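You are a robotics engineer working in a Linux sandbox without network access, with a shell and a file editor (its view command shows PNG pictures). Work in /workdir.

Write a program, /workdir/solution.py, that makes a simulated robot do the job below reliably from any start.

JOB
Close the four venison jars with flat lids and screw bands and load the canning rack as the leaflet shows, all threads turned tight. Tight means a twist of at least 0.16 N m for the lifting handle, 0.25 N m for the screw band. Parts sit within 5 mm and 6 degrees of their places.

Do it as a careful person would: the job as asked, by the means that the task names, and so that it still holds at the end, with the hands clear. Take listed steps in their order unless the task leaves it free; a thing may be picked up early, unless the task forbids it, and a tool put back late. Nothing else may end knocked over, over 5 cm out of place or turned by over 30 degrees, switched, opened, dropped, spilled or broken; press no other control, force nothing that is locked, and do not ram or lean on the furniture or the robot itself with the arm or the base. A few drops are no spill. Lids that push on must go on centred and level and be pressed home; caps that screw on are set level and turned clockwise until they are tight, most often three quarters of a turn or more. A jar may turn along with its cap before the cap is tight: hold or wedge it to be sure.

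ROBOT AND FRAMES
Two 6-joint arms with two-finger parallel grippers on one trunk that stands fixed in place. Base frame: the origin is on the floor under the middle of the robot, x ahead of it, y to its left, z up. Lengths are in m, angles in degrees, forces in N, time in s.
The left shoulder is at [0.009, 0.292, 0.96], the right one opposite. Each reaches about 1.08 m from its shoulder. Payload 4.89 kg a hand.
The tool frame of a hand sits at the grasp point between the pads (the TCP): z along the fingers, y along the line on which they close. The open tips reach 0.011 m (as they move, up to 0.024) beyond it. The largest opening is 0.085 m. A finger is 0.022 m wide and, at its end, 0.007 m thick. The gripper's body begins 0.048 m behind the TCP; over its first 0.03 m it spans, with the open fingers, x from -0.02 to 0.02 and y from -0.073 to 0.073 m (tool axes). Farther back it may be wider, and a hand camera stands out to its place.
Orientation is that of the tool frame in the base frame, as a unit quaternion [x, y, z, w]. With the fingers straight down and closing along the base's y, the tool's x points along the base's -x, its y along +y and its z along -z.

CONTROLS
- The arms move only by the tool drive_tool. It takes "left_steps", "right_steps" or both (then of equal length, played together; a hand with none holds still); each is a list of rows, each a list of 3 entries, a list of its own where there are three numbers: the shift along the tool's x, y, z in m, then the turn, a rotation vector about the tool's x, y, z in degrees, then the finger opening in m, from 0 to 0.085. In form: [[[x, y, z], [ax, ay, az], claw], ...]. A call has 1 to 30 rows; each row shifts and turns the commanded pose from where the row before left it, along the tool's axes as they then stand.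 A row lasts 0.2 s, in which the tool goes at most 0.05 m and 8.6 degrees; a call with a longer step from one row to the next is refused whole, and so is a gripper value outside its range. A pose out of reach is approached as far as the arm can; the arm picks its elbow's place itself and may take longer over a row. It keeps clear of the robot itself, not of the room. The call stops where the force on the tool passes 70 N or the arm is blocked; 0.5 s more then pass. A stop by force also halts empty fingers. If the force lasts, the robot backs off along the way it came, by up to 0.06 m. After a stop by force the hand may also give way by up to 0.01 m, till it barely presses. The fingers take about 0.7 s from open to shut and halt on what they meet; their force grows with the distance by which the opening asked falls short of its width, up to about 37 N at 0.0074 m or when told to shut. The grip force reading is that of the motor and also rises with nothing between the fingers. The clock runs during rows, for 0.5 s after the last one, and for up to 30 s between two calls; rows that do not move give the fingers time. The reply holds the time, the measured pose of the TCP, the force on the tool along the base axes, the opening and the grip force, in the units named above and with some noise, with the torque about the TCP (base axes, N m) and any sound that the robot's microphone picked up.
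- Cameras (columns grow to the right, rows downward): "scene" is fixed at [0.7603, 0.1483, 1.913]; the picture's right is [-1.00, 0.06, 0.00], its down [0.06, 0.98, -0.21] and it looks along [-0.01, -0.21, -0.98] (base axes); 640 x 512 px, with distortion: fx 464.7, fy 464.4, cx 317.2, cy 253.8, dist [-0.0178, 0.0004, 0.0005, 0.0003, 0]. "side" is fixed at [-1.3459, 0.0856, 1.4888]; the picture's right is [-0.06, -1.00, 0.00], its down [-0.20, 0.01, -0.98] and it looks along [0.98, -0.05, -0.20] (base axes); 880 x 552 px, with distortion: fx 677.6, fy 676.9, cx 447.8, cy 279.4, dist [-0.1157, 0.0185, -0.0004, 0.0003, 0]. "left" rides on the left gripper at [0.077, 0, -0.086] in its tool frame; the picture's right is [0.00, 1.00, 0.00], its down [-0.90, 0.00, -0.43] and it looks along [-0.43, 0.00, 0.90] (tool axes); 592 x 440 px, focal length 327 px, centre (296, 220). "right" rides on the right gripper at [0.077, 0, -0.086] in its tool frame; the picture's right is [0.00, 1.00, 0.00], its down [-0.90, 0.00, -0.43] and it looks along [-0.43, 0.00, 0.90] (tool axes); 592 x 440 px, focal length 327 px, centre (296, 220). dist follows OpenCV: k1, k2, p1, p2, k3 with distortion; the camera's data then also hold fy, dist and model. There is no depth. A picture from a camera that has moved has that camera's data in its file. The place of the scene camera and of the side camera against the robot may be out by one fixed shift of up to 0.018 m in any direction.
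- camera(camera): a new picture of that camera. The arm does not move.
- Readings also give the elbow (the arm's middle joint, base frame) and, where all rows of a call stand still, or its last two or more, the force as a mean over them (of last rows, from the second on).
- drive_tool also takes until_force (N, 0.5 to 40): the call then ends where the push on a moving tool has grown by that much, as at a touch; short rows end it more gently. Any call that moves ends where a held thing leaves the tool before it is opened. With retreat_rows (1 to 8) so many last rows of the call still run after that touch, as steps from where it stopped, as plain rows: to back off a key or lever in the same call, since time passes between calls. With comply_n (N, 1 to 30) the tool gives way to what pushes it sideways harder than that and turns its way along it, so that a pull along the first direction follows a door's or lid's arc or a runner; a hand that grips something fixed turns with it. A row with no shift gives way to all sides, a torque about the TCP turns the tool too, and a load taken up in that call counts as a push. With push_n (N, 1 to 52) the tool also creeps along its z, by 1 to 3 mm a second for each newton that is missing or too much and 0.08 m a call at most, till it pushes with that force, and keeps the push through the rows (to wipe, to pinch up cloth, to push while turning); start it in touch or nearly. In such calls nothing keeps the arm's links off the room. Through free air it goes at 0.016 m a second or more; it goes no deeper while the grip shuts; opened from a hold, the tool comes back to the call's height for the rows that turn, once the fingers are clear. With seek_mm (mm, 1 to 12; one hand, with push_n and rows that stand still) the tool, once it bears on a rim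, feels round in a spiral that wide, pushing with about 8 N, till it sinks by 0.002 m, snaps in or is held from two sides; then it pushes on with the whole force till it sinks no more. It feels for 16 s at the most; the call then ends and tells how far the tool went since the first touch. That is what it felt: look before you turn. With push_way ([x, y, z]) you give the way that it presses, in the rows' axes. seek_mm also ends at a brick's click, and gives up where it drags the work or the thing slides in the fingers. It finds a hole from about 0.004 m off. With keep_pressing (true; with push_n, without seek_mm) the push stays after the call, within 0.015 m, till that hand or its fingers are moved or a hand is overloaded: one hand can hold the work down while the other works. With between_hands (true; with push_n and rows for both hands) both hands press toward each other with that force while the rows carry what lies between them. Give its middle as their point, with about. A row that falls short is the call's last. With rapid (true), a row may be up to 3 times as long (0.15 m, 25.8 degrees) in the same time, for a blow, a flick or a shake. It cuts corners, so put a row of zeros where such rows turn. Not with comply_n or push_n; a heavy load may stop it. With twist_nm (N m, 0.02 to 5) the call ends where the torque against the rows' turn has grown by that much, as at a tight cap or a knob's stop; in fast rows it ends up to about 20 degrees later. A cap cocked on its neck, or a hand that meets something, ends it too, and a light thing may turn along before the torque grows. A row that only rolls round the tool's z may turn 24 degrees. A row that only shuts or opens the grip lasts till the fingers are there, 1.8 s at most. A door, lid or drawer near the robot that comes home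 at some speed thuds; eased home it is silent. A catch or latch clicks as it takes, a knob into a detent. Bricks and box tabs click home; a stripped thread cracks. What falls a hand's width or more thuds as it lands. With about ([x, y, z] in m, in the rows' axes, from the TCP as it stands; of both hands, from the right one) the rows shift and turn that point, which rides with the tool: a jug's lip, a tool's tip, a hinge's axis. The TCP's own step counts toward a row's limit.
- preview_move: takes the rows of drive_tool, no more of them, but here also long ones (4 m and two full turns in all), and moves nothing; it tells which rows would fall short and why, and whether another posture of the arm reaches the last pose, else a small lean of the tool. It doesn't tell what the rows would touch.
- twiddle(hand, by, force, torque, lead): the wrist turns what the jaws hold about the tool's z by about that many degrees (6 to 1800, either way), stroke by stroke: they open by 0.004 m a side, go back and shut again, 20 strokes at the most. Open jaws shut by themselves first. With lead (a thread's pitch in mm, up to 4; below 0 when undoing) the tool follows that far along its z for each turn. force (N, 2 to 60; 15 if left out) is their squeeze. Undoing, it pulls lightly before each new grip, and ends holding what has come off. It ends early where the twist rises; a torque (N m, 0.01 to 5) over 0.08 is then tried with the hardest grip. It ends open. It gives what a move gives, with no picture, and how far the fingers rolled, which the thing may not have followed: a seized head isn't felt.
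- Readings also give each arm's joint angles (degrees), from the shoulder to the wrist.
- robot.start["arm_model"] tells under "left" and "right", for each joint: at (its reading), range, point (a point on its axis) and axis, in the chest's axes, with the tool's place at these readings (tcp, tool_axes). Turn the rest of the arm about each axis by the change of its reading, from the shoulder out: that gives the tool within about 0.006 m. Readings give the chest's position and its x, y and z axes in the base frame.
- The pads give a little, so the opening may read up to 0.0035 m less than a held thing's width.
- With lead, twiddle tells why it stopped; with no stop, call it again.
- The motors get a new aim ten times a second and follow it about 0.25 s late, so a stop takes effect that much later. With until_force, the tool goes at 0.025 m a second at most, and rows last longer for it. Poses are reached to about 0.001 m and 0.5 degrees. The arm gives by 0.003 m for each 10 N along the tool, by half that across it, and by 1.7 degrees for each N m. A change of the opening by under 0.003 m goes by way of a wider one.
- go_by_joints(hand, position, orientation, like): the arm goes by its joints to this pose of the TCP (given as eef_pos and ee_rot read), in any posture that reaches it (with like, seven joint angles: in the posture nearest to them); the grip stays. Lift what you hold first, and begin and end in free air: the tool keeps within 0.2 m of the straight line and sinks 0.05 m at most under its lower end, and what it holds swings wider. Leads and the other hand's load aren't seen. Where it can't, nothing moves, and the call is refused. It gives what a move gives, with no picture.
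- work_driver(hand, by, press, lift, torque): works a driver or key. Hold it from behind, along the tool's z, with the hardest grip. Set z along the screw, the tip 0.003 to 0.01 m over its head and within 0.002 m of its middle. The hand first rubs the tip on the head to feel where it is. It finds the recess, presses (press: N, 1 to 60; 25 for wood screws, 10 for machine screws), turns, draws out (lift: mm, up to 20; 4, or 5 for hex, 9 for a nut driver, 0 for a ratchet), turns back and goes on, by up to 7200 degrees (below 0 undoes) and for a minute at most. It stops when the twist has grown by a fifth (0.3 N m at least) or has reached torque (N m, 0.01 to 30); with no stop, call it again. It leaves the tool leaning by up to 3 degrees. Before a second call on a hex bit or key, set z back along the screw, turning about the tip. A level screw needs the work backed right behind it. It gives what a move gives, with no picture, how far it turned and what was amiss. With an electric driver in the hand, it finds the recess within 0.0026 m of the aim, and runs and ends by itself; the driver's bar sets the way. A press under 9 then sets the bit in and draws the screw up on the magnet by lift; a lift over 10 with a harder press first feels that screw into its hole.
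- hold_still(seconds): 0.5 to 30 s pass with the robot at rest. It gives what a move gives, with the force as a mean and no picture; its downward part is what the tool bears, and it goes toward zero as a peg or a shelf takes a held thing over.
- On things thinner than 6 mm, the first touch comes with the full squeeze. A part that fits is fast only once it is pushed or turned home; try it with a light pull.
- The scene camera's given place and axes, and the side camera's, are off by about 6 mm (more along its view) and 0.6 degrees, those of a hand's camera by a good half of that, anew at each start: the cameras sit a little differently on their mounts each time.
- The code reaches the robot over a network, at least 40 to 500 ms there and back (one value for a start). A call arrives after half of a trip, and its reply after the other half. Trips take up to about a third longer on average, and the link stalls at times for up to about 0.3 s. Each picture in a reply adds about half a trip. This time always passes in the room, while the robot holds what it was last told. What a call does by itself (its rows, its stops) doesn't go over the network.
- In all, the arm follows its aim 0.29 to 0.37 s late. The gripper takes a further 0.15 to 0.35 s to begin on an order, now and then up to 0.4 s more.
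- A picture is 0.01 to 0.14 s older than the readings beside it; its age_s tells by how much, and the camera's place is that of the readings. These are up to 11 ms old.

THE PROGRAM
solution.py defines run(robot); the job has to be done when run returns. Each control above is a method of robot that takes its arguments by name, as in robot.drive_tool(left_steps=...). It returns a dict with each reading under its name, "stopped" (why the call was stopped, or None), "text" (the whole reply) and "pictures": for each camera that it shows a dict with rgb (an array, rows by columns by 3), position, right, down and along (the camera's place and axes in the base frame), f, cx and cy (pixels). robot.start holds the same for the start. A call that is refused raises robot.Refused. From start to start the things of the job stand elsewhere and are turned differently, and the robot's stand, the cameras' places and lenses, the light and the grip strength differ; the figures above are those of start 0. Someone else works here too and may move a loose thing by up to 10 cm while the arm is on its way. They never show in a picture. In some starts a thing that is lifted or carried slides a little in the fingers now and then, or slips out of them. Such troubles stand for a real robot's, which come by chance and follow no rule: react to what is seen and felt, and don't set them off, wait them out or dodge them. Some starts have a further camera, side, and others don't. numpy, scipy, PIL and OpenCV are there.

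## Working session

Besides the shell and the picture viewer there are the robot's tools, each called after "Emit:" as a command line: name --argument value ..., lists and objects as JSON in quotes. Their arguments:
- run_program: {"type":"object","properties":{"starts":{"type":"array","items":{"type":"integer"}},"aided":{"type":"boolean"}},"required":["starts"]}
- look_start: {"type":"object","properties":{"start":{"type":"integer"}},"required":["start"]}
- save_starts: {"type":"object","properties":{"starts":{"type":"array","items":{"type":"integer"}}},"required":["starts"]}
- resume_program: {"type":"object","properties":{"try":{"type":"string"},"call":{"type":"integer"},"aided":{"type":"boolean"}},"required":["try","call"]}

Start 0 reads:
t: 0.0
left_eef_pos: [0.4594, 0.1173, 1.1973]
left_ee_rot: [0.0, 1.0, 0.0, 0.0]
left_wrist_force: [0.0, -0.1, -0.7]
left_moment: [-0.01, -0.01, -0.04]
left_grip_width: 0.0852
left_gripper_force: 0.0
left_joint angles: [21.6, -0.7, 0.0, 82.8, 82.0, 90.0, 21.6]
left_elbow: [0.0525, 0.4141, 1.3827]
right_eef_pos: [0.5221, -0.2043, 1.1975]
right_ee_rot: [0.0, 1.0, 0.0, 0.0]
right_wrist_force: [-1.2, -0.2, -0.5]
right_moment: [0.04, 0.01, 0.03]
right_grip_width: 0.0851
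right_gripper_force: 0.1
right_joint angles: [9.8, 0.5, 0.0, 81.5, 82.0, 90.0, 9.8]
right_elbow: [0.0637, -0.4093, 1.3858]
chest position: [0.0001, 0.0001, 0.9601]
chest axes: [[1.0, 0.0, 0.0], [0.0, 1.0, 0.0], [0.0, 0.0, 1.0]]
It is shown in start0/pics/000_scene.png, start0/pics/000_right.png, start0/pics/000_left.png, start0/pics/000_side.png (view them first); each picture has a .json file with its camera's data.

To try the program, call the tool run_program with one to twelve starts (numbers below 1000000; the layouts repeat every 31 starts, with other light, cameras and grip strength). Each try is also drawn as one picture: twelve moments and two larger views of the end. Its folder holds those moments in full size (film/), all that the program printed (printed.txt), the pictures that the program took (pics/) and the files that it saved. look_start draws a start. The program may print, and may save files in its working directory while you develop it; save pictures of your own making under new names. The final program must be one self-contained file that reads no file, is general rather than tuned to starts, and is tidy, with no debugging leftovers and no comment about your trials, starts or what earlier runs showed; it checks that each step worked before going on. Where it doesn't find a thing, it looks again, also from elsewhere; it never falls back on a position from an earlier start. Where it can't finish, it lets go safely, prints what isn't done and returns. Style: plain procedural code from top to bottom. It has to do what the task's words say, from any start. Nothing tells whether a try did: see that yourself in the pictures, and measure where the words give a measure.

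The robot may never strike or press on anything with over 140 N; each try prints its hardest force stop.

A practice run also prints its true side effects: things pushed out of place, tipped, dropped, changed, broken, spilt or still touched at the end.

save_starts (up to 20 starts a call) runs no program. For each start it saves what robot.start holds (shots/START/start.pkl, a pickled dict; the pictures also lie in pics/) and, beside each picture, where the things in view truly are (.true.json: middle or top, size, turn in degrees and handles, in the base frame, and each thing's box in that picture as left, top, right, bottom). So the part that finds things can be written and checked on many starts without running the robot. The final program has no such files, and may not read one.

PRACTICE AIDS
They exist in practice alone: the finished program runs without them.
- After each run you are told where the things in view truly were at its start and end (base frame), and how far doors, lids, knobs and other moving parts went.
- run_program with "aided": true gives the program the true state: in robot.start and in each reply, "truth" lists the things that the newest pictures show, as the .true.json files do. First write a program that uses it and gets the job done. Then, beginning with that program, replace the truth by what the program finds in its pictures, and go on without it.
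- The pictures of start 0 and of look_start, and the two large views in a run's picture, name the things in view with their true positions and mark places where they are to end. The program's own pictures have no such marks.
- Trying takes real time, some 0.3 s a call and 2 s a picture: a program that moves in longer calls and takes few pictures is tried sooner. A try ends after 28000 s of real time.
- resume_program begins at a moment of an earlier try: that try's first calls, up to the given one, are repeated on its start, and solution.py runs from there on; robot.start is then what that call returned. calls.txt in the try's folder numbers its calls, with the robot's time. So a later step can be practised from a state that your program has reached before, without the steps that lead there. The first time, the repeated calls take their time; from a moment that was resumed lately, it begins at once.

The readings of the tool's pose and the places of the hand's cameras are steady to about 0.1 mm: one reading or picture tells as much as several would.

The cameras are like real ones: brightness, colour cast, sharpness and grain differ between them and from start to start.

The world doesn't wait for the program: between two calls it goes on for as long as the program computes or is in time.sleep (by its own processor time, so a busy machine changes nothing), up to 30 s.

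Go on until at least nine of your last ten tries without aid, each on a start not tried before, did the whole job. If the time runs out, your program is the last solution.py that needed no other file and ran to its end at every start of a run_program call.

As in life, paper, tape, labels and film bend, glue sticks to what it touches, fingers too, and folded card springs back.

```bash
cd /workdir; ls -laR . | head -60; cat start0/pics/*.json | head -150; nproc; free -g; python3 -V
```

```text
.:
total 16
drwxr-xr-x  4 agent agent 4096 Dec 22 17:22 .
drwxr-xr-x 22 root  root  4096 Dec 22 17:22 ..
drwxr-xr-x  2 agent agent 4096 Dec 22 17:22 pics
drwxr-xr-x  3 agent agent 4096 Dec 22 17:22 start0

./pics:
total 8
drwxr-xr-x 2 agent agent 4096 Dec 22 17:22 .
drwxr-xr-x 4 agent agent 4096 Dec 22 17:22 ..

./start0:
total 12
drwxr-xr-x 3 agent agent 4096 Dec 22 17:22 .
drwxr-xr-x 4 agent agent 4096 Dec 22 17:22 ..
drwxr-xr-x 2 agent agent 4096 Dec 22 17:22 pics

./start0/pics:
total 1708
drwxr-xr-x 2 agent agent   4096 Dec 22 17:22 .
drwxr-xr-x 3 agent agent   4096 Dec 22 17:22 ..
-rw-r--r-- 1 agent agent    195 Jan  1  1970 000_left.json
-rw-r--r-- 1 agent agent 348737 Jan  1  1970 000_left.png
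-rw-r--r-- 1 agent agent    195 Jan  1  1970 000_right.json
-rw-r--r-- 1 agent agent 339558 Jan  1  1970 000_right.png
-rw-r--r-- 1 agent agent    275 Jan  1  1970 000_scene.json
-rw-r--r-- 1 agent agent 448373 Jan  1  1970 000_scene.png
-rw-r--r-- 1 agent agent    279 Jan  1  1970 000_side.json
-rw-r--r-- 1 agent agent 581453 Jan  1  1970 000_side.png
{"position": [0.3818, 0.1183, 1.2825], "right": [0.0001, 1.0, 0.0019], "down": [0.9031, -0.0009, 0.4293], "along": [0.4293, 0.0018, -0.9031], "f": 326.8, "cx": 296.0, "cy": 220.0, "age_s": 0.051}{"position": [0.445, -0.2045, 1.2841], "right": [-0.0001, 1.0, 0.002], "down": [0.9032, -0.0008, 0.4292], "along": [0.4292, 0.0018, -0.9032], "f": 326.8, "cx": 296.0, "cy": 220.0, "age_s": 0.034}{"position": [0.7603, 0.1483, 1.913], "right": [-0.9982, 0.0592, 0.0], "down": [0.0579, 0.9752, -0.2135], "along": [-0.0127, -0.2132, -0.9769], "f": 464.7, "cx": 317.2, "cy": 253.8, "fy": 464.4, "dist": [-0.0178, 0.0004, 0.0005, 0.0003, 0], "model": "radial", "age_s": 0.047}{"position": [-1.3459, 0.0856, 1.4888], "right": [-0.0556, -0.9985, 0.0], "down": [-0.1954, 0.0109, -0.9807], "along": [0.9791, -0.0545, -0.1957], "f": 677.6, "cx": 447.8, "cy": 279.4, "fy": 676.9, "dist": [-0.1157, 0.0185, -0.0004, 0.0003, 0], "model": "radial", "age_s": 0.028}2
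               total        used        free      shared  buff/cache   available
Mem:               3           0           3           0           0           3
Swap:              0           0           0
Python 3.13.15
```

View /workdir/start0/pics/000_scene.png

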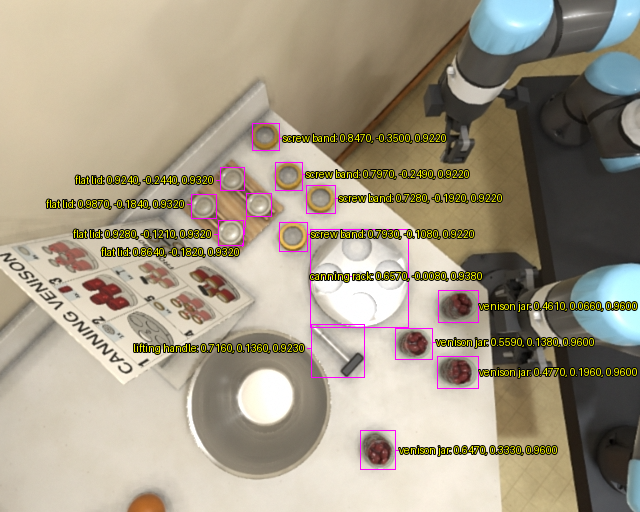

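View /workdir/start0/pics/000_right.png

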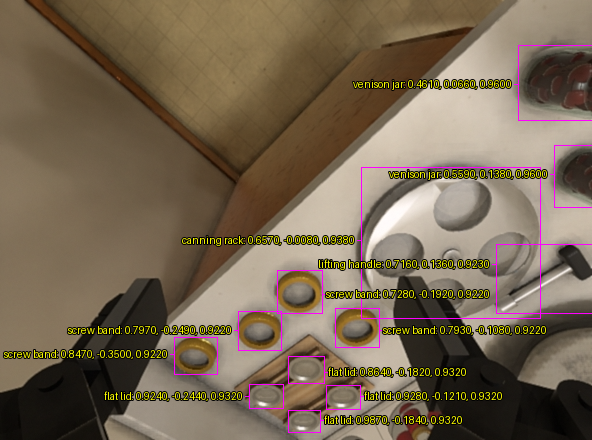

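View /workdir/start0/pics/000_left.png

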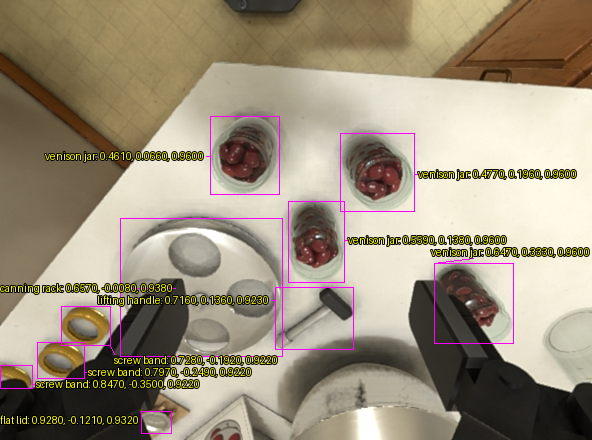

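View /workdir/start0/pics/000_side.png

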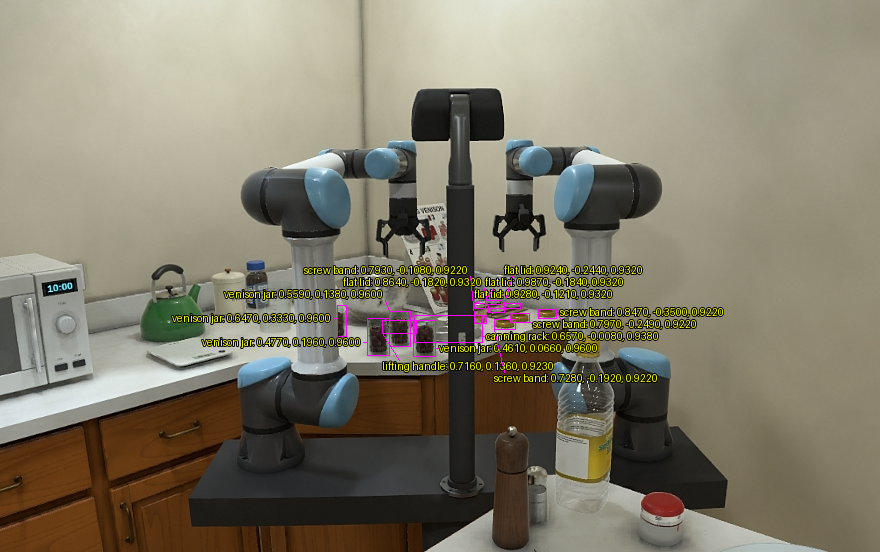

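Emit:
save_starts --starts '[0,1,2,3,4,5,6,7,8,9,10,11,12,13,14,15,16,17,18,19]'

```text
shots/0: start.pkl, pics/000_scene.true.json, pics/000_right.true.json, pics/000_left.true.json, pics/000_side.true.json
shots/1: start.pkl, pics/000_scene.true.json, pics/000_right.true.json, pics/000_left.true.json, pics/000_side.true.json
shots/2: start.pkl, pics/000_scene.true.json, pics/000_right.true.json, pics/000_left.true.json, pics/000_side.true.json
shots/3: start.pkl, pics/000_scene.true.json, pics/000_right.true.json, pics/000_left.true.json, pics/000_side.true.json
shots/4: start.pkl, pics/000_scene.true.json, pics/000_right.true.json, pics/000_left.true.json, pics/000_side.true.json
shots/5: start.pkl, pics/000_scene.true.json, pics/000_right.true.json, pics/000_left.true.json, pics/000_side.true.json
shots/6: start.pkl, pics/000_scene.true.json, pics/000_right.true.json, pics/000_left.true.json, pics/000_side.true.json
shots/7: start.pkl, pics/000_scene.true.json, pics/000_right.true.json, pics/000_left.true.json, pics/000_side.true.json
shots/8: start.pkl, pics/000_scene.true.json, pics/000_right.true.json, pics/000_left.true.json, pics/000_side.true.json
shots/9: start.pkl, pics/000_scene.true.json, pics/000_right.true.json, pics/000_left.true.json, pics/000_side.true.json
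shots/10: start.pkl, pics/000_scene.true.json, pics/000_right.true.json, pics/000_left.true.json, pics/000_side.true.json
shots/11: start.pkl, pics/000_scene.true.json, pics/000_right.true.json, pics/000_left.true.json, pics/000_side.true.json
shots/12: start.pkl, pics/000_scene.true.json, pics/000_right.true.json, pics/000_left.true.json, pics/000_side.true.json
shots/13: start.pkl, pics/000_scene.true.json, pics/000_right.true.json, pics/000_left.true.json, pics/000_side.true.json
shots/14: start.pkl, pics/000_scene.true.json, pics/000_right.true.json, pics/000_left.true.json, pics/000_side.true.json
shots/15: start.pkl, pics/000_scene.true.json, pics/000_right.true.json, pics/000_left.true.json, pics/000_side.true.json
shots/16: start.pkl, pics/000_scene.true.json, pics/000_right.true.json, pics/000_left.true.json, pics/000_side.true.json
shots/17: start.pkl, pics/000_scene.true.json, pics/000_right.true.json, pics/000_left.true.json, pics/000_side.true.json
shots/18: start.pkl, pics/000_scene.true.json, pics/000_right.true.json, pics/000_left.true.json, pics/000_side.true.json
shots/19: start.pkl, pics/000_scene.true.json, pics/000_right.true.json, pics/000_left.true.json, pics/000_side.true.json
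```

Emit:
save_starts --starts '[20,21,22,23,24,25,26,27,28,29,30,31,32,33,34,35,36,37,38,39]'

```text
shots/20: start.pkl, pics/000_scene.true.json, pics/000_right.true.json, pics/000_left.true.json, pics/000_side.true.json
shots/21: start.pkl, pics/000_scene.true.json, pics/000_right.true.json, pics/000_left.true.json, pics/000_side.true.json
shots/22: start.pkl, pics/000_scene.true.json, pics/000_right.true.json, pics/000_left.true.json, pics/000_side.true.json
shots/23: start.pkl, pics/000_scene.true.json, pics/000_right.true.json, pics/000_left.true.json, pics/000_side.true.json
shots/24: start.pkl, pics/000_scene.true.json, pics/000_right.true.json, pics/000_left.true.json, pics/000_side.true.json
shots/25: start.pkl, pics/000_scene.true.json, pics/000_right.true.json, pics/000_left.true.json, pics/000_side.true.json
shots/26: start.pkl, pics/000_scene.true.json, pics/000_right.true.json, pics/000_left.true.json, pics/000_side.true.json
shots/27: start.pkl, pics/000_scene.true.json, pics/000_right.true.json, pics/000_left.true.json, pics/000_side.true.json
shots/28: start.pkl, pics/000_scene.true.json, pics/000_right.true.json, pics/000_left.true.json, pics/000_side.true.json
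shots/29: start.pkl, pics/000_scene.true.json, pics/000_right.true.json, pics/000_left.true.json, pics/000_side.true.json
shots/30: start.pkl, pics/000_scene.true.json, pics/000_right.true.json, pics/000_left.true.json, pics/000_side.true.json
shots/31: start.pkl, pics/000_scene.true.json, pics/000_right.true.json, pics/000_left.true.json, pics/000_side.true.json
shots/32: start.pkl, pics/000_scene.true.json, pics/000_right.true.json, pics/000_left.true.json, pics/000_side.true.json
shots/33: start.pkl, pics/000_scene.true.json, pics/000_right.true.json, pics/000_left.true.json, pics/000_side.true.json
shots/34: start.pkl, pics/000_scene.true.json, pics/000_right.true.json, pics/000_left.true.json, pics/000_side.true.json
shots/35: start.pkl, pics/000_scene.true.json, pics/000_right.true.json, pics/000_left.true.json, pics/000_side.true.json
shots/36: start.pkl, pics/000_scene.true.json, pics/000_right.true.json, pics/000_left.true.json, pics/000_side.true.json
shots/37: start.pkl, pics/000_scene.true.json, pics/000_right.true.json, pics/000_left.true.json, pics/000_side.true.json
shots/38: start.pkl, pics/000_scene.true.json, pics/000_right.true.json, pics/000_left.true.json, pics/000_side.true.json
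shots/39: start.pkl, pics/000_scene.true.json, pics/000_right.true.json, pics/000_left.true.json, pics/000_side.true.json
```

```bash
cd /workdir; ls -R shots/0; cat shots/0/pics/000_scene.true.json; python3 -c "
import pickle
s=pickle.load(open('shots/0/start.pkl','rb'))
for k,v in s.items():
    if k=='pictures':
        for c,p in v.items(): print(c,{a:(b if a!='rgb' else b.shape) for a,b in p.items()})
    else: print(k,':',v)
"; pip list 2>/dev/null
```

```text
shots/0:
pics
start.pkl

shots/0/pics:
000_left.json
000_left.png
000_left.true.json
000_right.json
000_right.png
000_right.true.json
000_scene.json
000_scene.png
000_scene.true.json
000_side.json
000_side.png
000_side.true.json
{"time_s": 0.0, "things": [{"name": "canning rack", "centre": [0.657, -0.008, 0.938], "size": [0.208, 0.208, 0.049], "yaw": -45.0, "tilt": 0, "foot_top_z": [0.914, 0.963], "box": [310, 229, 408, 327]}, {"name": "venison jar", "centre": [0.461, 0.066, 0.96], "size": [0.06, 0.06, 0.092], "yaw": -23.0, "tilt": 0, "foot_top_z": [0.914, 1.006], "box": [438, 290, 478, 322]}, {"name": "flat lid", "centre": [0.928, -0.121, 0.932], "size": [0.054, 0.054, 0.005], "yaw": -46.0, "tilt": 0, "foot_top_z": [0.93, 0.935], "box": [218, 220, 243, 245]}, {"name": "venison jar", "centre": [0.559, 0.138, 0.96], "size": [0.06, 0.06, 0.092], "yaw": 38.0, "tilt": 0, "foot_top_z": [0.914, 1.006], "box": [395, 328, 432, 359]}, {"name": "flat lid", "centre": [0.987, -0.184, 0.932], "size": [0.054, 0.054, 0.005], "yaw": -46.0, "tilt": 0, "foot_top_z": [0.93, 0.935], "box": [191, 194, 216, 218]}, {"name": "venison jar", "centre": [0.477, 0.196, 0.96], "size": [0.06, 0.06, 0.092], "yaw": 92.0, "tilt": 0, "foot_top_z": [0.914, 1.006], "box": [437, 356, 478, 388]}, {"name": "flat lid", "centre": [0.864, -0.182, 0.932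], "size": [0.054, 0.054, 0.005], "yaw": -46.0, "tilt": 0, "foot_top_z": [0.93, 0.935], "box": [246, 193, 271, 216]}, {"name": "venison jar", "centre": [0.647, 0.333, 0.96], "size": [0.06, 0.06, 0.092], "yaw": 147.0, "tilt": 0, "foot_top_z": [0.914, 1.006], "box": [360, 430, 395, 469]}, {"name": "flat lid", "centre": [0.924, -0.244, 0.932], "size": [0.054, 0.054, 0.005], "yaw": -46.0, "tilt": 0, "foot_top_z": [0.93, 0.935], "box": [220, 167, 244, 190]}, {"name": "lifting handle", "centre": [0.716, 0.136, 0.923], "size": [0.056, 0.018, 0.12], "yaw": 43.0, "tilt": 90, "foot_top_z": [0.914, 0.932], "box": [311, 324, 364, 377]}, {"name": "screw band", "centre": [0.728, -0.192, 0.922], "size": [0.062, 0.062, 0.016], "yaw": -57.0, "tilt": 0, "foot_top_z": [0.914, 0.929], "box": [306, 185, 335, 213]}, {"name": "screw band", "centre": [0.797, -0.249, 0.922], "size": [0.062, 0.062, 0.016], "yaw": 132.0, "tilt": 0, "foot_top_z": [0.914, 0.929], "box": [275, 162, 302, 190]}, {"name": "screw band", "centre": [0.847, -0.35, 0.922], "size": [0.062, 0.062, 0.016], "yaw": -29.0, "tilt": 0, "foot_top_z": [0.914, 0.929], "box": [252, 123, 279, 150]}, {"name": "screw band", "centre": [0.793, -0.108, 0.922], "size": [0.062, 0.062, 0.016], "yaw": -28.0, "tilt": 0, "foot_top_z": [0.914, 0.929], "box": [279, 222, 307, 251]}]}stopped : None
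text : t: 0.0
left_eef_pos: [0.4594, 0.1173, 1.1973]
left_ee_rot: [0.0, 1.0, 0.0, 0.0]
left_wrist_force: [0.0, -0.1, -0.7]
left_moment: [-0.01, -0.01, -0.04]
left_grip_width: 0.0852
left_gripper_force: 0.0
left_joint angles: [21.6, -0.7, 0.0, 82.8, 82.0, 90.0, 21.6]
left_elbow: [0.0525, 0.4141, 1.3827]
right_eef_pos: [0.5221, -0.2043, 1.1975]
right_ee_rot: [0.0, 1.0, 0.0, 0.0]
right_wrist_force: [-1.2, -0.2, -0.5]
right_moment: [0.04, 0.01, 0.03]
right_grip_width: 0.0851
right_gripper_force: 0.1
right_joint angles: [9.8, 0.5, 0.0, 81.5, 82.0, 90.0, 9.8]
right_elbow: [0.0637, -0.4093, 1.3858]
chest position: [0.0001, 0.0001, 0.9601]
chest axes: [[1.0, 0.0, 0.0], [0.0, 1.0, 0.0], [0.0, 0.0, 1.0]]
t : 0.0
left_eef_pos : [0.4594, 0.1173, 1.1973]
left_ee_rot : [0.0, 1.0, 0.0, 0.0]
left_wrist_force : [0.0, -0.1, -0.7]
left_moment : [-0.01, -0.01, -0.04]
left_grip_width : 0.0852
left_gripper_force : 0.0
left_joint angles : [21.6, -0.7, 0.0, 82.8, 82.0, 90.0, 21.6]
left_elbow : [0.0525, 0.4141, 1.3827]
right_eef_pos : [0.5221, -0.2043, 1.1975]
right_ee_rot : [0.0, 1.0, 0.0, 0.0]
right_wrist_force : [-1.2, -0.2, -0.5]
right_moment : [0.04, 0.01, 0.03]
right_grip_width : 0.0851
right_gripper_force : 0.1
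right_joint angles : [9.8, 0.5, 0.0, 81.5, 82.0, 90.0, 9.8]
right_elbow : [0.0637, -0.4093, 1.3858]
chest position : [0.0001, 0.0001, 0.9601]
chest axes : [[1.0, 0.0, 0.0], [0.0, 1.0, 0.0], [0.0, 0.0, 1.0]]
scene {'position': array([0.7603, 0.1483, 1.913 ]), 'right': array([-0.9982,  0.0592,  0.    ]), 'down': array([ 0.0579,  0.9752, -0.2135]), 'along': array([-0.0127, -0.2132, -0.9769]), 'f': 464.7, 'cx': 317.2, 'cy': 253.8, 'fy': 464.4, 'dist': array([-0.0178,  0.0004,  0.0005,  0.0003,  0.    ]), 'model': 'radial', 'age_s': 0.047, 'rgb': (512, 640, 3)}
right {'position': array([ 0.445 , -0.2045,  1.2841]), 'right': array([-1.e-04,  1.e+00,  2.e-03]), 'down': array([ 9.032e-01, -8.000e-04,  4.292e-01]), 'along': array([ 0.4292,  0.0018, -0.9032]), 'f': 326.8, 'cx': 296.0, 'cy': 220.0, 'age_s': 0.034, 'rgb': (440, 592, 3)}
left {'position': array([0.3818, 0.1183, 1.2825]), 'right': array([1.0e-04, 1.0e+00, 1.9e-03]), 'down': array([ 9.031e-01, -9.000e-04,  4.293e-01]), 'along': array([ 0.4293,  0.0018, -0.9031]), 'f': 326.8, 'cx': 296.0, 'cy': 220.0, 'age_s': 0.051, 'rgb': (440, 592, 3)}
side {'position': array([-1.3459,  0.0856,  1.4888]), 'right': array([-0.0556, -0.9985,  0.    ]), 'down': array([-0.1954,  0.0109, -0.9807]), 'along': array([ 0.9791, -0.0545, -0.1957]), 'f': 677.6, 'cx': 447.8, 'cy': 279.4, 'fy': 676.9, 'dist': array([-0.1157,  0.0185, -0.0004,  0.0003,  0.    ]), 'model': 'radial', 'age_s': 0.028, 'rgb': (552, 880, 3)}
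arm_model : {'left': {'at': [21.65, -0.72, 0.0, 82.76, 82.04, 90.0, 21.64], 'range': [[-170.0, 170.0], [-95.0, 112.0], [0.0, 0.0], [2.0, 164.0], [-66.0, 273.0], [-170.0, 170.0], [-175.0, 175.0]], 'point': [[0.06, 0.42, 0.0], [0.0091, 0.2917, 0.0], [0.0091, 0.2917, 0.0], [0.0524, 0.4155, 0.425], [0.4133, 0.2723, 0.4793], [0.3664, 0.1542, 0.4793], [0.4594, 0.1173, 0.3793]], 'axis': [[0.0, 0.0, -1.0], [0.3689, 0.9295, 0.0], [0.0, 0.0, 0.0], [0.3689, 0.9295, 0.0], [-0.3689, -0.9295, 0.0], [0.9295, -0.3689, 0.0001], [-0.0001, 0.0, 1.0]], 'slides': [False, False, False, False, False, False, False], 'tcp': [0.4594, 0.1173, 0.2372], 'tool_axes': [[-1.0, 0.0001, -0.0001], [0.0001, 1.0, 0.0], [0.0001, 0.0, -1.0]]}, 'right': {'at': [9.8, 0.52, 0.0, 81.51, 82.03, 90.0, 9.8], 'range': [[-170.0, 170.0], [-95.0, 112.0], [0.0, 0.0], [2.0, 164.0], [-66.0, 273.0], [-170.0, 170.0], [-175.0, 175.0]], 'point': [[0.06, -0.42, 0.0], [0.0365, -0.284, 0.0], [0.0365, -0.284, 0.0], [0.0626, -0.4125, 0.425], [0.4451, -0.3464, 0.4794], [0.4235, -0.2212, 0.4794], [0.5221, -0.2042, 0.3794]], 'axis': [[0.0, 0.0, 1.0], [-0.1703, 0.9854, 0.0], [0.0, 0.0, 0.0], [-0.1703, 0.9854, 0.0], [0.1703, -0.9854, 0.0], [-0.9854, -0.1703, -0.0001], [0.0001, 0.0001, -1.0]], 'slides': [False, False, False, False, False, False, False], 'tcp': [0.5221, -0.2042, 0.2373], 'tool_axes': [[-1.0, 0.0, -0.0001], [0.0, 1.0, 0.0001], [0.0001, 0.0001, -1.0]]}}
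```

```bash
cd /workdir; mkdir -p dev; cat > dev/montage.py <<'E'
import sys,pickle,numpy as np,cv2
cam=sys.argv[1]; a,b=int(sys.argv[2]),int(sys.argv[3])
ims=[]
for i in range(a,b):
    s=pickle.load(open(f'shots/{i}/start.pkl','rb'))
    im=s['pictures'][cam]['rgb'][:,:,::-1].copy()
    im=cv2.resize(im,(640,512)) if im.shape[:2]!=(512,640) else im
    cv2.putText(im,str(i),(5,25),0,0.8,(0,0,255),2)
    ims.append(im)
while len(ims)%3: ims.append(ims[0]*0)
M=np.vstack([np.hstack(ims[i:i+3]) for i in range(0,len(ims),3)])
cv2.imwrite('dev/m.png' if len(sys.argv)<5 else sys.argv[4],M)
E
python3 dev/montage.py scene 0 9 dev/m0.png; python3 dev/montage.py scene 9 18 dev/m1.png; python3 dev/montage.py scene 18 27 dev/m2.png; python3 dev/montage.py scene 27 36 dev/m3.png
python3 -c "
import pickle,json
for i in range(40):
    s=pickle.load(open(f'shots/{i}/start.pkl','rb'))
    p=s['pictures']['scene']
    print(i,list(s['pictures']),p['position'],p['along'],p['f'],p['rgb'].shape,s['left_eef_pos'],s['right_eef_pos'],s['chest position'], s['pictures']['left']['f'], s['pictures']['left']['rgb'].shape)
"; python3 -c "
import cv2,scipy,numpy,PIL;print(cv2.__version__,scipy.__version__,numpy.__version__,PIL.__version__)"
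```

```text
0 ['scene', 'right', 'left', 'side'] [0.7603 0.1483 1.913 ] [-0.0127 -0.2132 -0.9769] 464.7 (512, 640, 3) [0.4594, 0.1173, 1.1973] [0.5221, -0.2043, 1.1975] [0.0001, 0.0001, 0.9601] 326.8 (440, 592, 3)
1 ['scene', 'right', 'left', 'side'] [ 0.5672 -0.3034  1.9197] [ 0.074   0.24   -0.9679] 526.3 (512, 640, 3) [0.4303, 0.1995, 1.2429] [0.5125, -0.2822, 1.2296] [0.0001, 0.0001, 0.9599] 326.8 (440, 592, 3)
2 ['scene', 'right', 'left', 'side'] [ 0.6043 -0.195   1.9609] [-0.0023  0.131  -0.9914] 500.7 (512, 640, 3) [0.4622, 0.1049, 1.2058] [0.5557, -0.2651, 1.1705] [-0.0002, -0.0, 0.96] 326.8 (440, 592, 3)
3 ['scene', 'right', 'left', 'side'] [ 0.5968 -0.1573  1.953 ] [ 0.1082  0.1565 -0.9817] 524.2 (512, 640, 3) [0.3704, 0.1159, 1.2444] [0.5143, -0.2232, 1.2062] [0.0003, -0.0002, 0.96] 326.8 (440, 592, 3)
4 ['scene', 'right', 'left', 'side'] [ 0.5647 -0.2256  1.9183] [ 0.1799  0.2204 -0.9587] 598.0 (512, 640, 3) [0.4553, 0.1317, 1.2126] [0.5161, -0.2182, 1.2095] [-0.0, -0.0, 0.9601] 326.8 (440, 592, 3)
5 ['scene', 'right', 'left', 'side'] [ 0.5308 -0.2057  1.9103] [ 0.1385  0.1385 -0.9806] 558.6 (512, 640, 3) [0.4327, 0.1943, 1.268] [0.503, -0.2471, 1.2388] [-0.0, 0.0001, 0.9599] 326.8 (440, 592, 3)
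6 ['scene', 'right', 'left', 'side'] [ 0.6045 -0.3146  1.911 ] [ 0.1513  0.3085 -0.9391] 578.8 (512, 640, 3) [0.4483, 0.1549, 1.213] [0.5718, -0.2461, 1.168] [-0.0001, 0.0001, 0.9601] 326.8 (440, 592, 3)
7 ['scene', 'right', 'left', 'side'] [ 0.7047 -0.3216  1.9068] [-0.0075  0.3506 -0.9365] 523.3 (512, 640, 3) [0.525, 0.1967, 1.1892] [0.3693, -0.1194, 1.2536] [-0.0001, 0.0001, 0.9601] 326.8 (440, 592, 3)
8 ['scene', 'right', 'left', 'side'] [ 0.5519 -0.2644  1.9011] [ 0.1091  0.2842 -0.9525] 571.8 (512, 640, 3) [0.4388, 0.1798, 1.2532] [0.4481, -0.1554, 1.2219] [0.0, -0.0001, 0.9601] 326.8 (440, 592, 3)
9 ['scene', 'right', 'left', 'side'] [ 0.6654 -0.0589  1.9642] [-0.0042  0.0714 -0.9974] 532.2 (512, 640, 3) [0.4862, 0.2792, 1.2415] [0.4433, -0.1678, 1.2414] [-0.0, -0.0001, 0.9601] 326.8 (440, 592, 3)
10 ['scene', 'right', 'left', 'side'] [0.6716 0.2167 1.9524] [ 0.0574 -0.1541 -0.9864] 455.4 (512, 640, 3) [0.4973, 0.2587, 1.202] [0.3797, -0.0812, 1.2188] [0.0002, -0.0002, 0.9601] 326.8 (440, 592, 3)
11 ['scene', 'right', 'left', 'side'] [ 0.4928 -0.1915  1.9009] [ 0.2227  0.2338 -0.9464] 631.6 (512, 640, 3) [0.5266, 0.1922, 1.1938] [0.5177, -0.2149, 1.1591] [-0.0001, 0.0001, 0.9601] 326.8 (440, 592, 3)
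12 ['scene', 'right', 'left', 'side'] [ 0.7228 -0.3352  1.9077] [ 0.0246  0.3017 -0.9531] 544.6 (512, 640, 3) [0.4415, 0.173, 1.2332] [0.433, -0.1928, 1.2374] [-0.0001, 0.0, 0.96] 326.8 (440, 592, 3)
13 ['scene', 'right', 'left', 'side'] [ 0.5331 -0.1848  1.8988] [ 0.1849  0.2081 -0.9605] 612.5 (512, 640, 3) [0.5073, 0.2379, 1.1662] [0.4505, -0.1484, 1.2138] [0.0001, -0.0001, 0.9602] 326.8 (440, 592, 3)
14 ['scene', 'right', 'left', 'side'] [ 0.4758 -0.0689  1.9246] [ 0.1966  0.2088 -0.958 ] 616.4 (512, 640, 3) [0.4859, 0.2795, 1.231] [0.4617, -0.1088, 1.198] [0.0, -0.0003, 0.9598] 326.8 (440, 592, 3)
15 ['scene', 'right', 'left', 'side'] [ 0.5231 -0.1466  1.9461] [ 0.1511  0.1283 -0.9801] 605.9 (512, 640, 3) [0.4512, 0.1455, 1.2154] [0.5293, -0.1854, 1.1834] [0.0001, -0.0001, 0.96] 326.8 (440, 592, 3)
16 ['scene', 'right', 'left', 'side'] [ 0.494  -0.1741  1.9365] [ 0.2055  0.2164 -0.9544] 610.5 (512, 640, 3) [0.43, 0.2002, 1.2368] [0.3666, -0.127, 1.2521] [-0.0, -0.0001, 0.96] 326.8 (440, 592, 3)
17 ['scene', 'right', 'left', 'side'] [ 0.5181 -0.3378  1.8834] [ 0.1749  0.2595 -0.9498] 595.0 (512, 640, 3) [0.4443, 0.1663, 1.2471] [0.4555, -0.3264, 1.242] [0.0001, 0.0003, 0.9599] 326.8 (440, 592, 3)
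18 ['scene', 'right', 'left', 'side'] [ 0.5    -0.2929  1.9437] [ 0.1599  0.2167 -0.9631] 559.9 (512, 640, 3) [0.3779, 0.0888, 1.2613] [0.4622, -0.3172, 1.2256] [0.0001, -0.0001, 0.96] 326.8 (440, 592, 3)
19 ['scene', 'right', 'left', 'side'] [ 0.6657 -0.2559  1.9252] [ 0.0691  0.2449 -0.9671] 573.0 (512, 640, 3) [0.4386, 0.1801, 1.2294] [0.5079, -0.2369, 1.1985] [-0.0002, 0.0002, 0.9601] 326.8 (440, 592, 3)
20 ['scene', 'right', 'left', 'side'] [ 0.4659 -0.1873  1.9293] [ 0.1844  0.2875 -0.9399] 561.8 (512, 640, 3) [0.4513, 0.3321, 1.2679] [0.4625, -0.1055, 1.1801] [0.0002, 0.0, 0.96] 326.8 (440, 592, 3)
21 ['scene', 'right', 'left', 'side'] [ 0.6205 -0.1986  1.9134] [ 0.0732  0.2342 -0.9694] 556.0 (512, 640, 3) [0.5148, 0.2215, 1.1823] [0.5269, -0.1915, 1.1762] [-0.0, -0.0, 0.9599] 326.8 (440, 592, 3)
22 ['scene', 'right', 'left', 'side'] [ 0.4342 -0.1359  1.9322] [ 0.217   0.2591 -0.9412] 630.5 (512, 640, 3) [0.4894, 0.273, 1.1996] [0.3734, -0.1042, 1.2627] [-0.0001, 0.0002, 0.9598] 326.8 (440, 592, 3)
23 ['scene', 'right', 'left', 'side'] [ 0.4947 -0.1887  1.9176] [ 0.1235  0.1518 -0.9807] 603.6 (512, 640, 3) [0.5069, 0.2394, 1.2285] [0.5275, -0.1898, 1.1622] [-0.0001, 0.0002, 0.96] 326.8 (440, 592, 3)
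24 ['scene', 'right', 'left', 'side'] [ 0.7195 -0.1151  1.9274] [-0.0048  0.1442 -0.9895] 536.7 (512, 640, 3) [0.4335, 0.1928, 1.237] [0.3719, -0.1095, 1.263] [-0.0, 0.0001, 0.96] 326.8 (440, 592, 3)
25 ['scene', 'right', 'left', 'side'] [ 0.6352 -0.2531  1.897 ] [ 0.0576  0.3098 -0.9491] 527.1 (512, 640, 3) [0.4955, 0.2626, 1.2456] [0.5257, -0.1945, 1.1692] [-0.0001, -0.0002, 0.9599] 326.8 (440, 592, 3)
26 ['scene', 'right', 'left', 'side'] [ 0.4137 -0.1254  1.948 ] [ 0.2902  0.1778 -0.9403] 605.2 (512, 640, 3) [0.4327, 0.1945, 1.2477] [0.4994, -0.2546, 1.242] [0.0, 0.0001, 0.96] 326.8 (440, 592, 3)
27 ['scene', 'right', 'left', 'side'] [ 0.4245 -0.1524  1.8819] [ 0.2676  0.2527 -0.9298] 646.3 (512, 640, 3) [0.5129, 0.3282, 1.2455] [0.5238, -0.1991, 1.209] [0.0, -0.0002, 0.9601] 326.8 (440, 592, 3)
28 ['scene', 'right', 'left', 'side'] [ 0.0643 -0.0252  2.0011] [ 0.4906 -0.0977 -0.8659] 471.9 (512, 640, 3) [0.4772, 0.2937, 1.2429] [0.3892, -0.5766, 1.2194] [0.0001, 0.0001, 0.9601] 326.8 (440, 592, 3)
29 ['scene', 'right', 'left', 'side'] [ 0.585  -0.2711  1.9243] [ 0.1351  0.2281 -0.9642] 589.9 (512, 640, 3) [0.5174, 0.2161, 1.2118] [0.4948, -0.2635, 1.2439] [-0.0001, -0.0, 0.96] 326.8 (440, 592, 3)
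30 ['scene', 'right', 'left', 'side'] [ 0.6726 -0.2249  1.9277] [ 0.0702  0.2295 -0.9708] 582.2 (512, 640, 3) [0.5043, 0.2448, 1.1952] [0.4507, -0.1475, 1.2198] [-0.0, 0.0, 0.96] 326.8 (440, 592, 3)
31 ['scene', 'right', 'left', 'side'] [ 0.4673 -0.2002  1.8861] [ 0.2696  0.2032 -0.9413] 648.6 (512, 640, 3) [0.5332, 0.1731, 1.1685] [0.5181, -0.2137, 1.1877] [-0.0, 0.0, 0.9598] 326.8 (440, 592, 3)
32 ['scene', 'right', 'left', 'side'] [ 0.5308 -0.2637  1.93  ] [ 0.1024  0.1976 -0.9749] 547.5 (512, 640, 3) [0.3716, 0.1117, 1.2626] [0.5127, -0.282, 1.2293] [-0.0001, -0.0, 0.9601] 326.8 (440, 592, 3)
33 ['scene', 'right', 'left', 'side'] [0.5835 0.0185 1.9643] [ 0.0332 -0.0838 -0.9959] 496.6 (512, 640, 3) [0.3746, 0.1015, 1.2424] [0.4725, -0.3016, 1.2649] [-0.0001, -0.0001, 0.96] 326.8 (440, 592, 3)
34 ['scene', 'right', 'left', 'side'] [ 0.4547 -0.1018  1.9352] [ 0.3374  0.0867 -0.9374] 527.1 (512, 640, 3) [0.4238, 0.2131, 1.2642] [0.5107, -0.231, 1.1877] [0.0001, -0.0001, 0.96] 326.8 (440, 592, 3)
35 ['scene', 'right', 'left', 'side'] [ 0.5835 -0.226   1.9172] [ 0.165   0.2037 -0.965 ] 584.0 (512, 640, 3) [0.5121, 0.2273, 1.2151] [0.5257, -0.1942, 1.1818] [-0.0, -0.0, 0.9598] 326.8 (440, 592, 3)
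36 ['scene', 'right', 'left', 'side'] [ 0.5306 -0.2059  1.9103] [ 0.1308  0.1395 -0.9815] 568.3 (512, 640, 3) [0.4577, 0.1241, 1.2196] [0.5144, -0.2231, 1.1918] [0.0001, -0.0002, 0.96] 326.8 (440, 592, 3)
37 ['scene', 'right', 'left', 'side'] [0.6895 0.1064 1.9761] [ 0.0863 -0.1406 -0.9863] 375.3 (512, 640, 3) [0.4303, 0.1997, 1.2381] [0.578, -0.307, 1.1649] [0.0, 0.0001, 0.96] 326.8 (440, 592, 3)
38 ['scene', 'right', 'left', 'side'] [ 0.6978 -0.2897  1.9174] [ 0.004   0.319  -0.9477] 528.1 (512, 640, 3) [0.4415, 0.1734, 1.2399] [0.3708, -0.1143, 1.2499] [0.0, 0.0, 0.9599] 326.8 (440, 592, 3)
39 ['scene', 'right', 'left', 'side'] [ 0.6365 -0.3154  1.883 ] [ 0.028   0.3503 -0.9362] 552.8 (512, 640, 3) [0.417, 0.2264, 1.2637] [0.5333, -0.1727, 1.1839] [-0.0002, 0.0001, 0.96] 326.8 (440, 592, 3)
4.12.0 1.16.1 2.3.5 12.3.0
```

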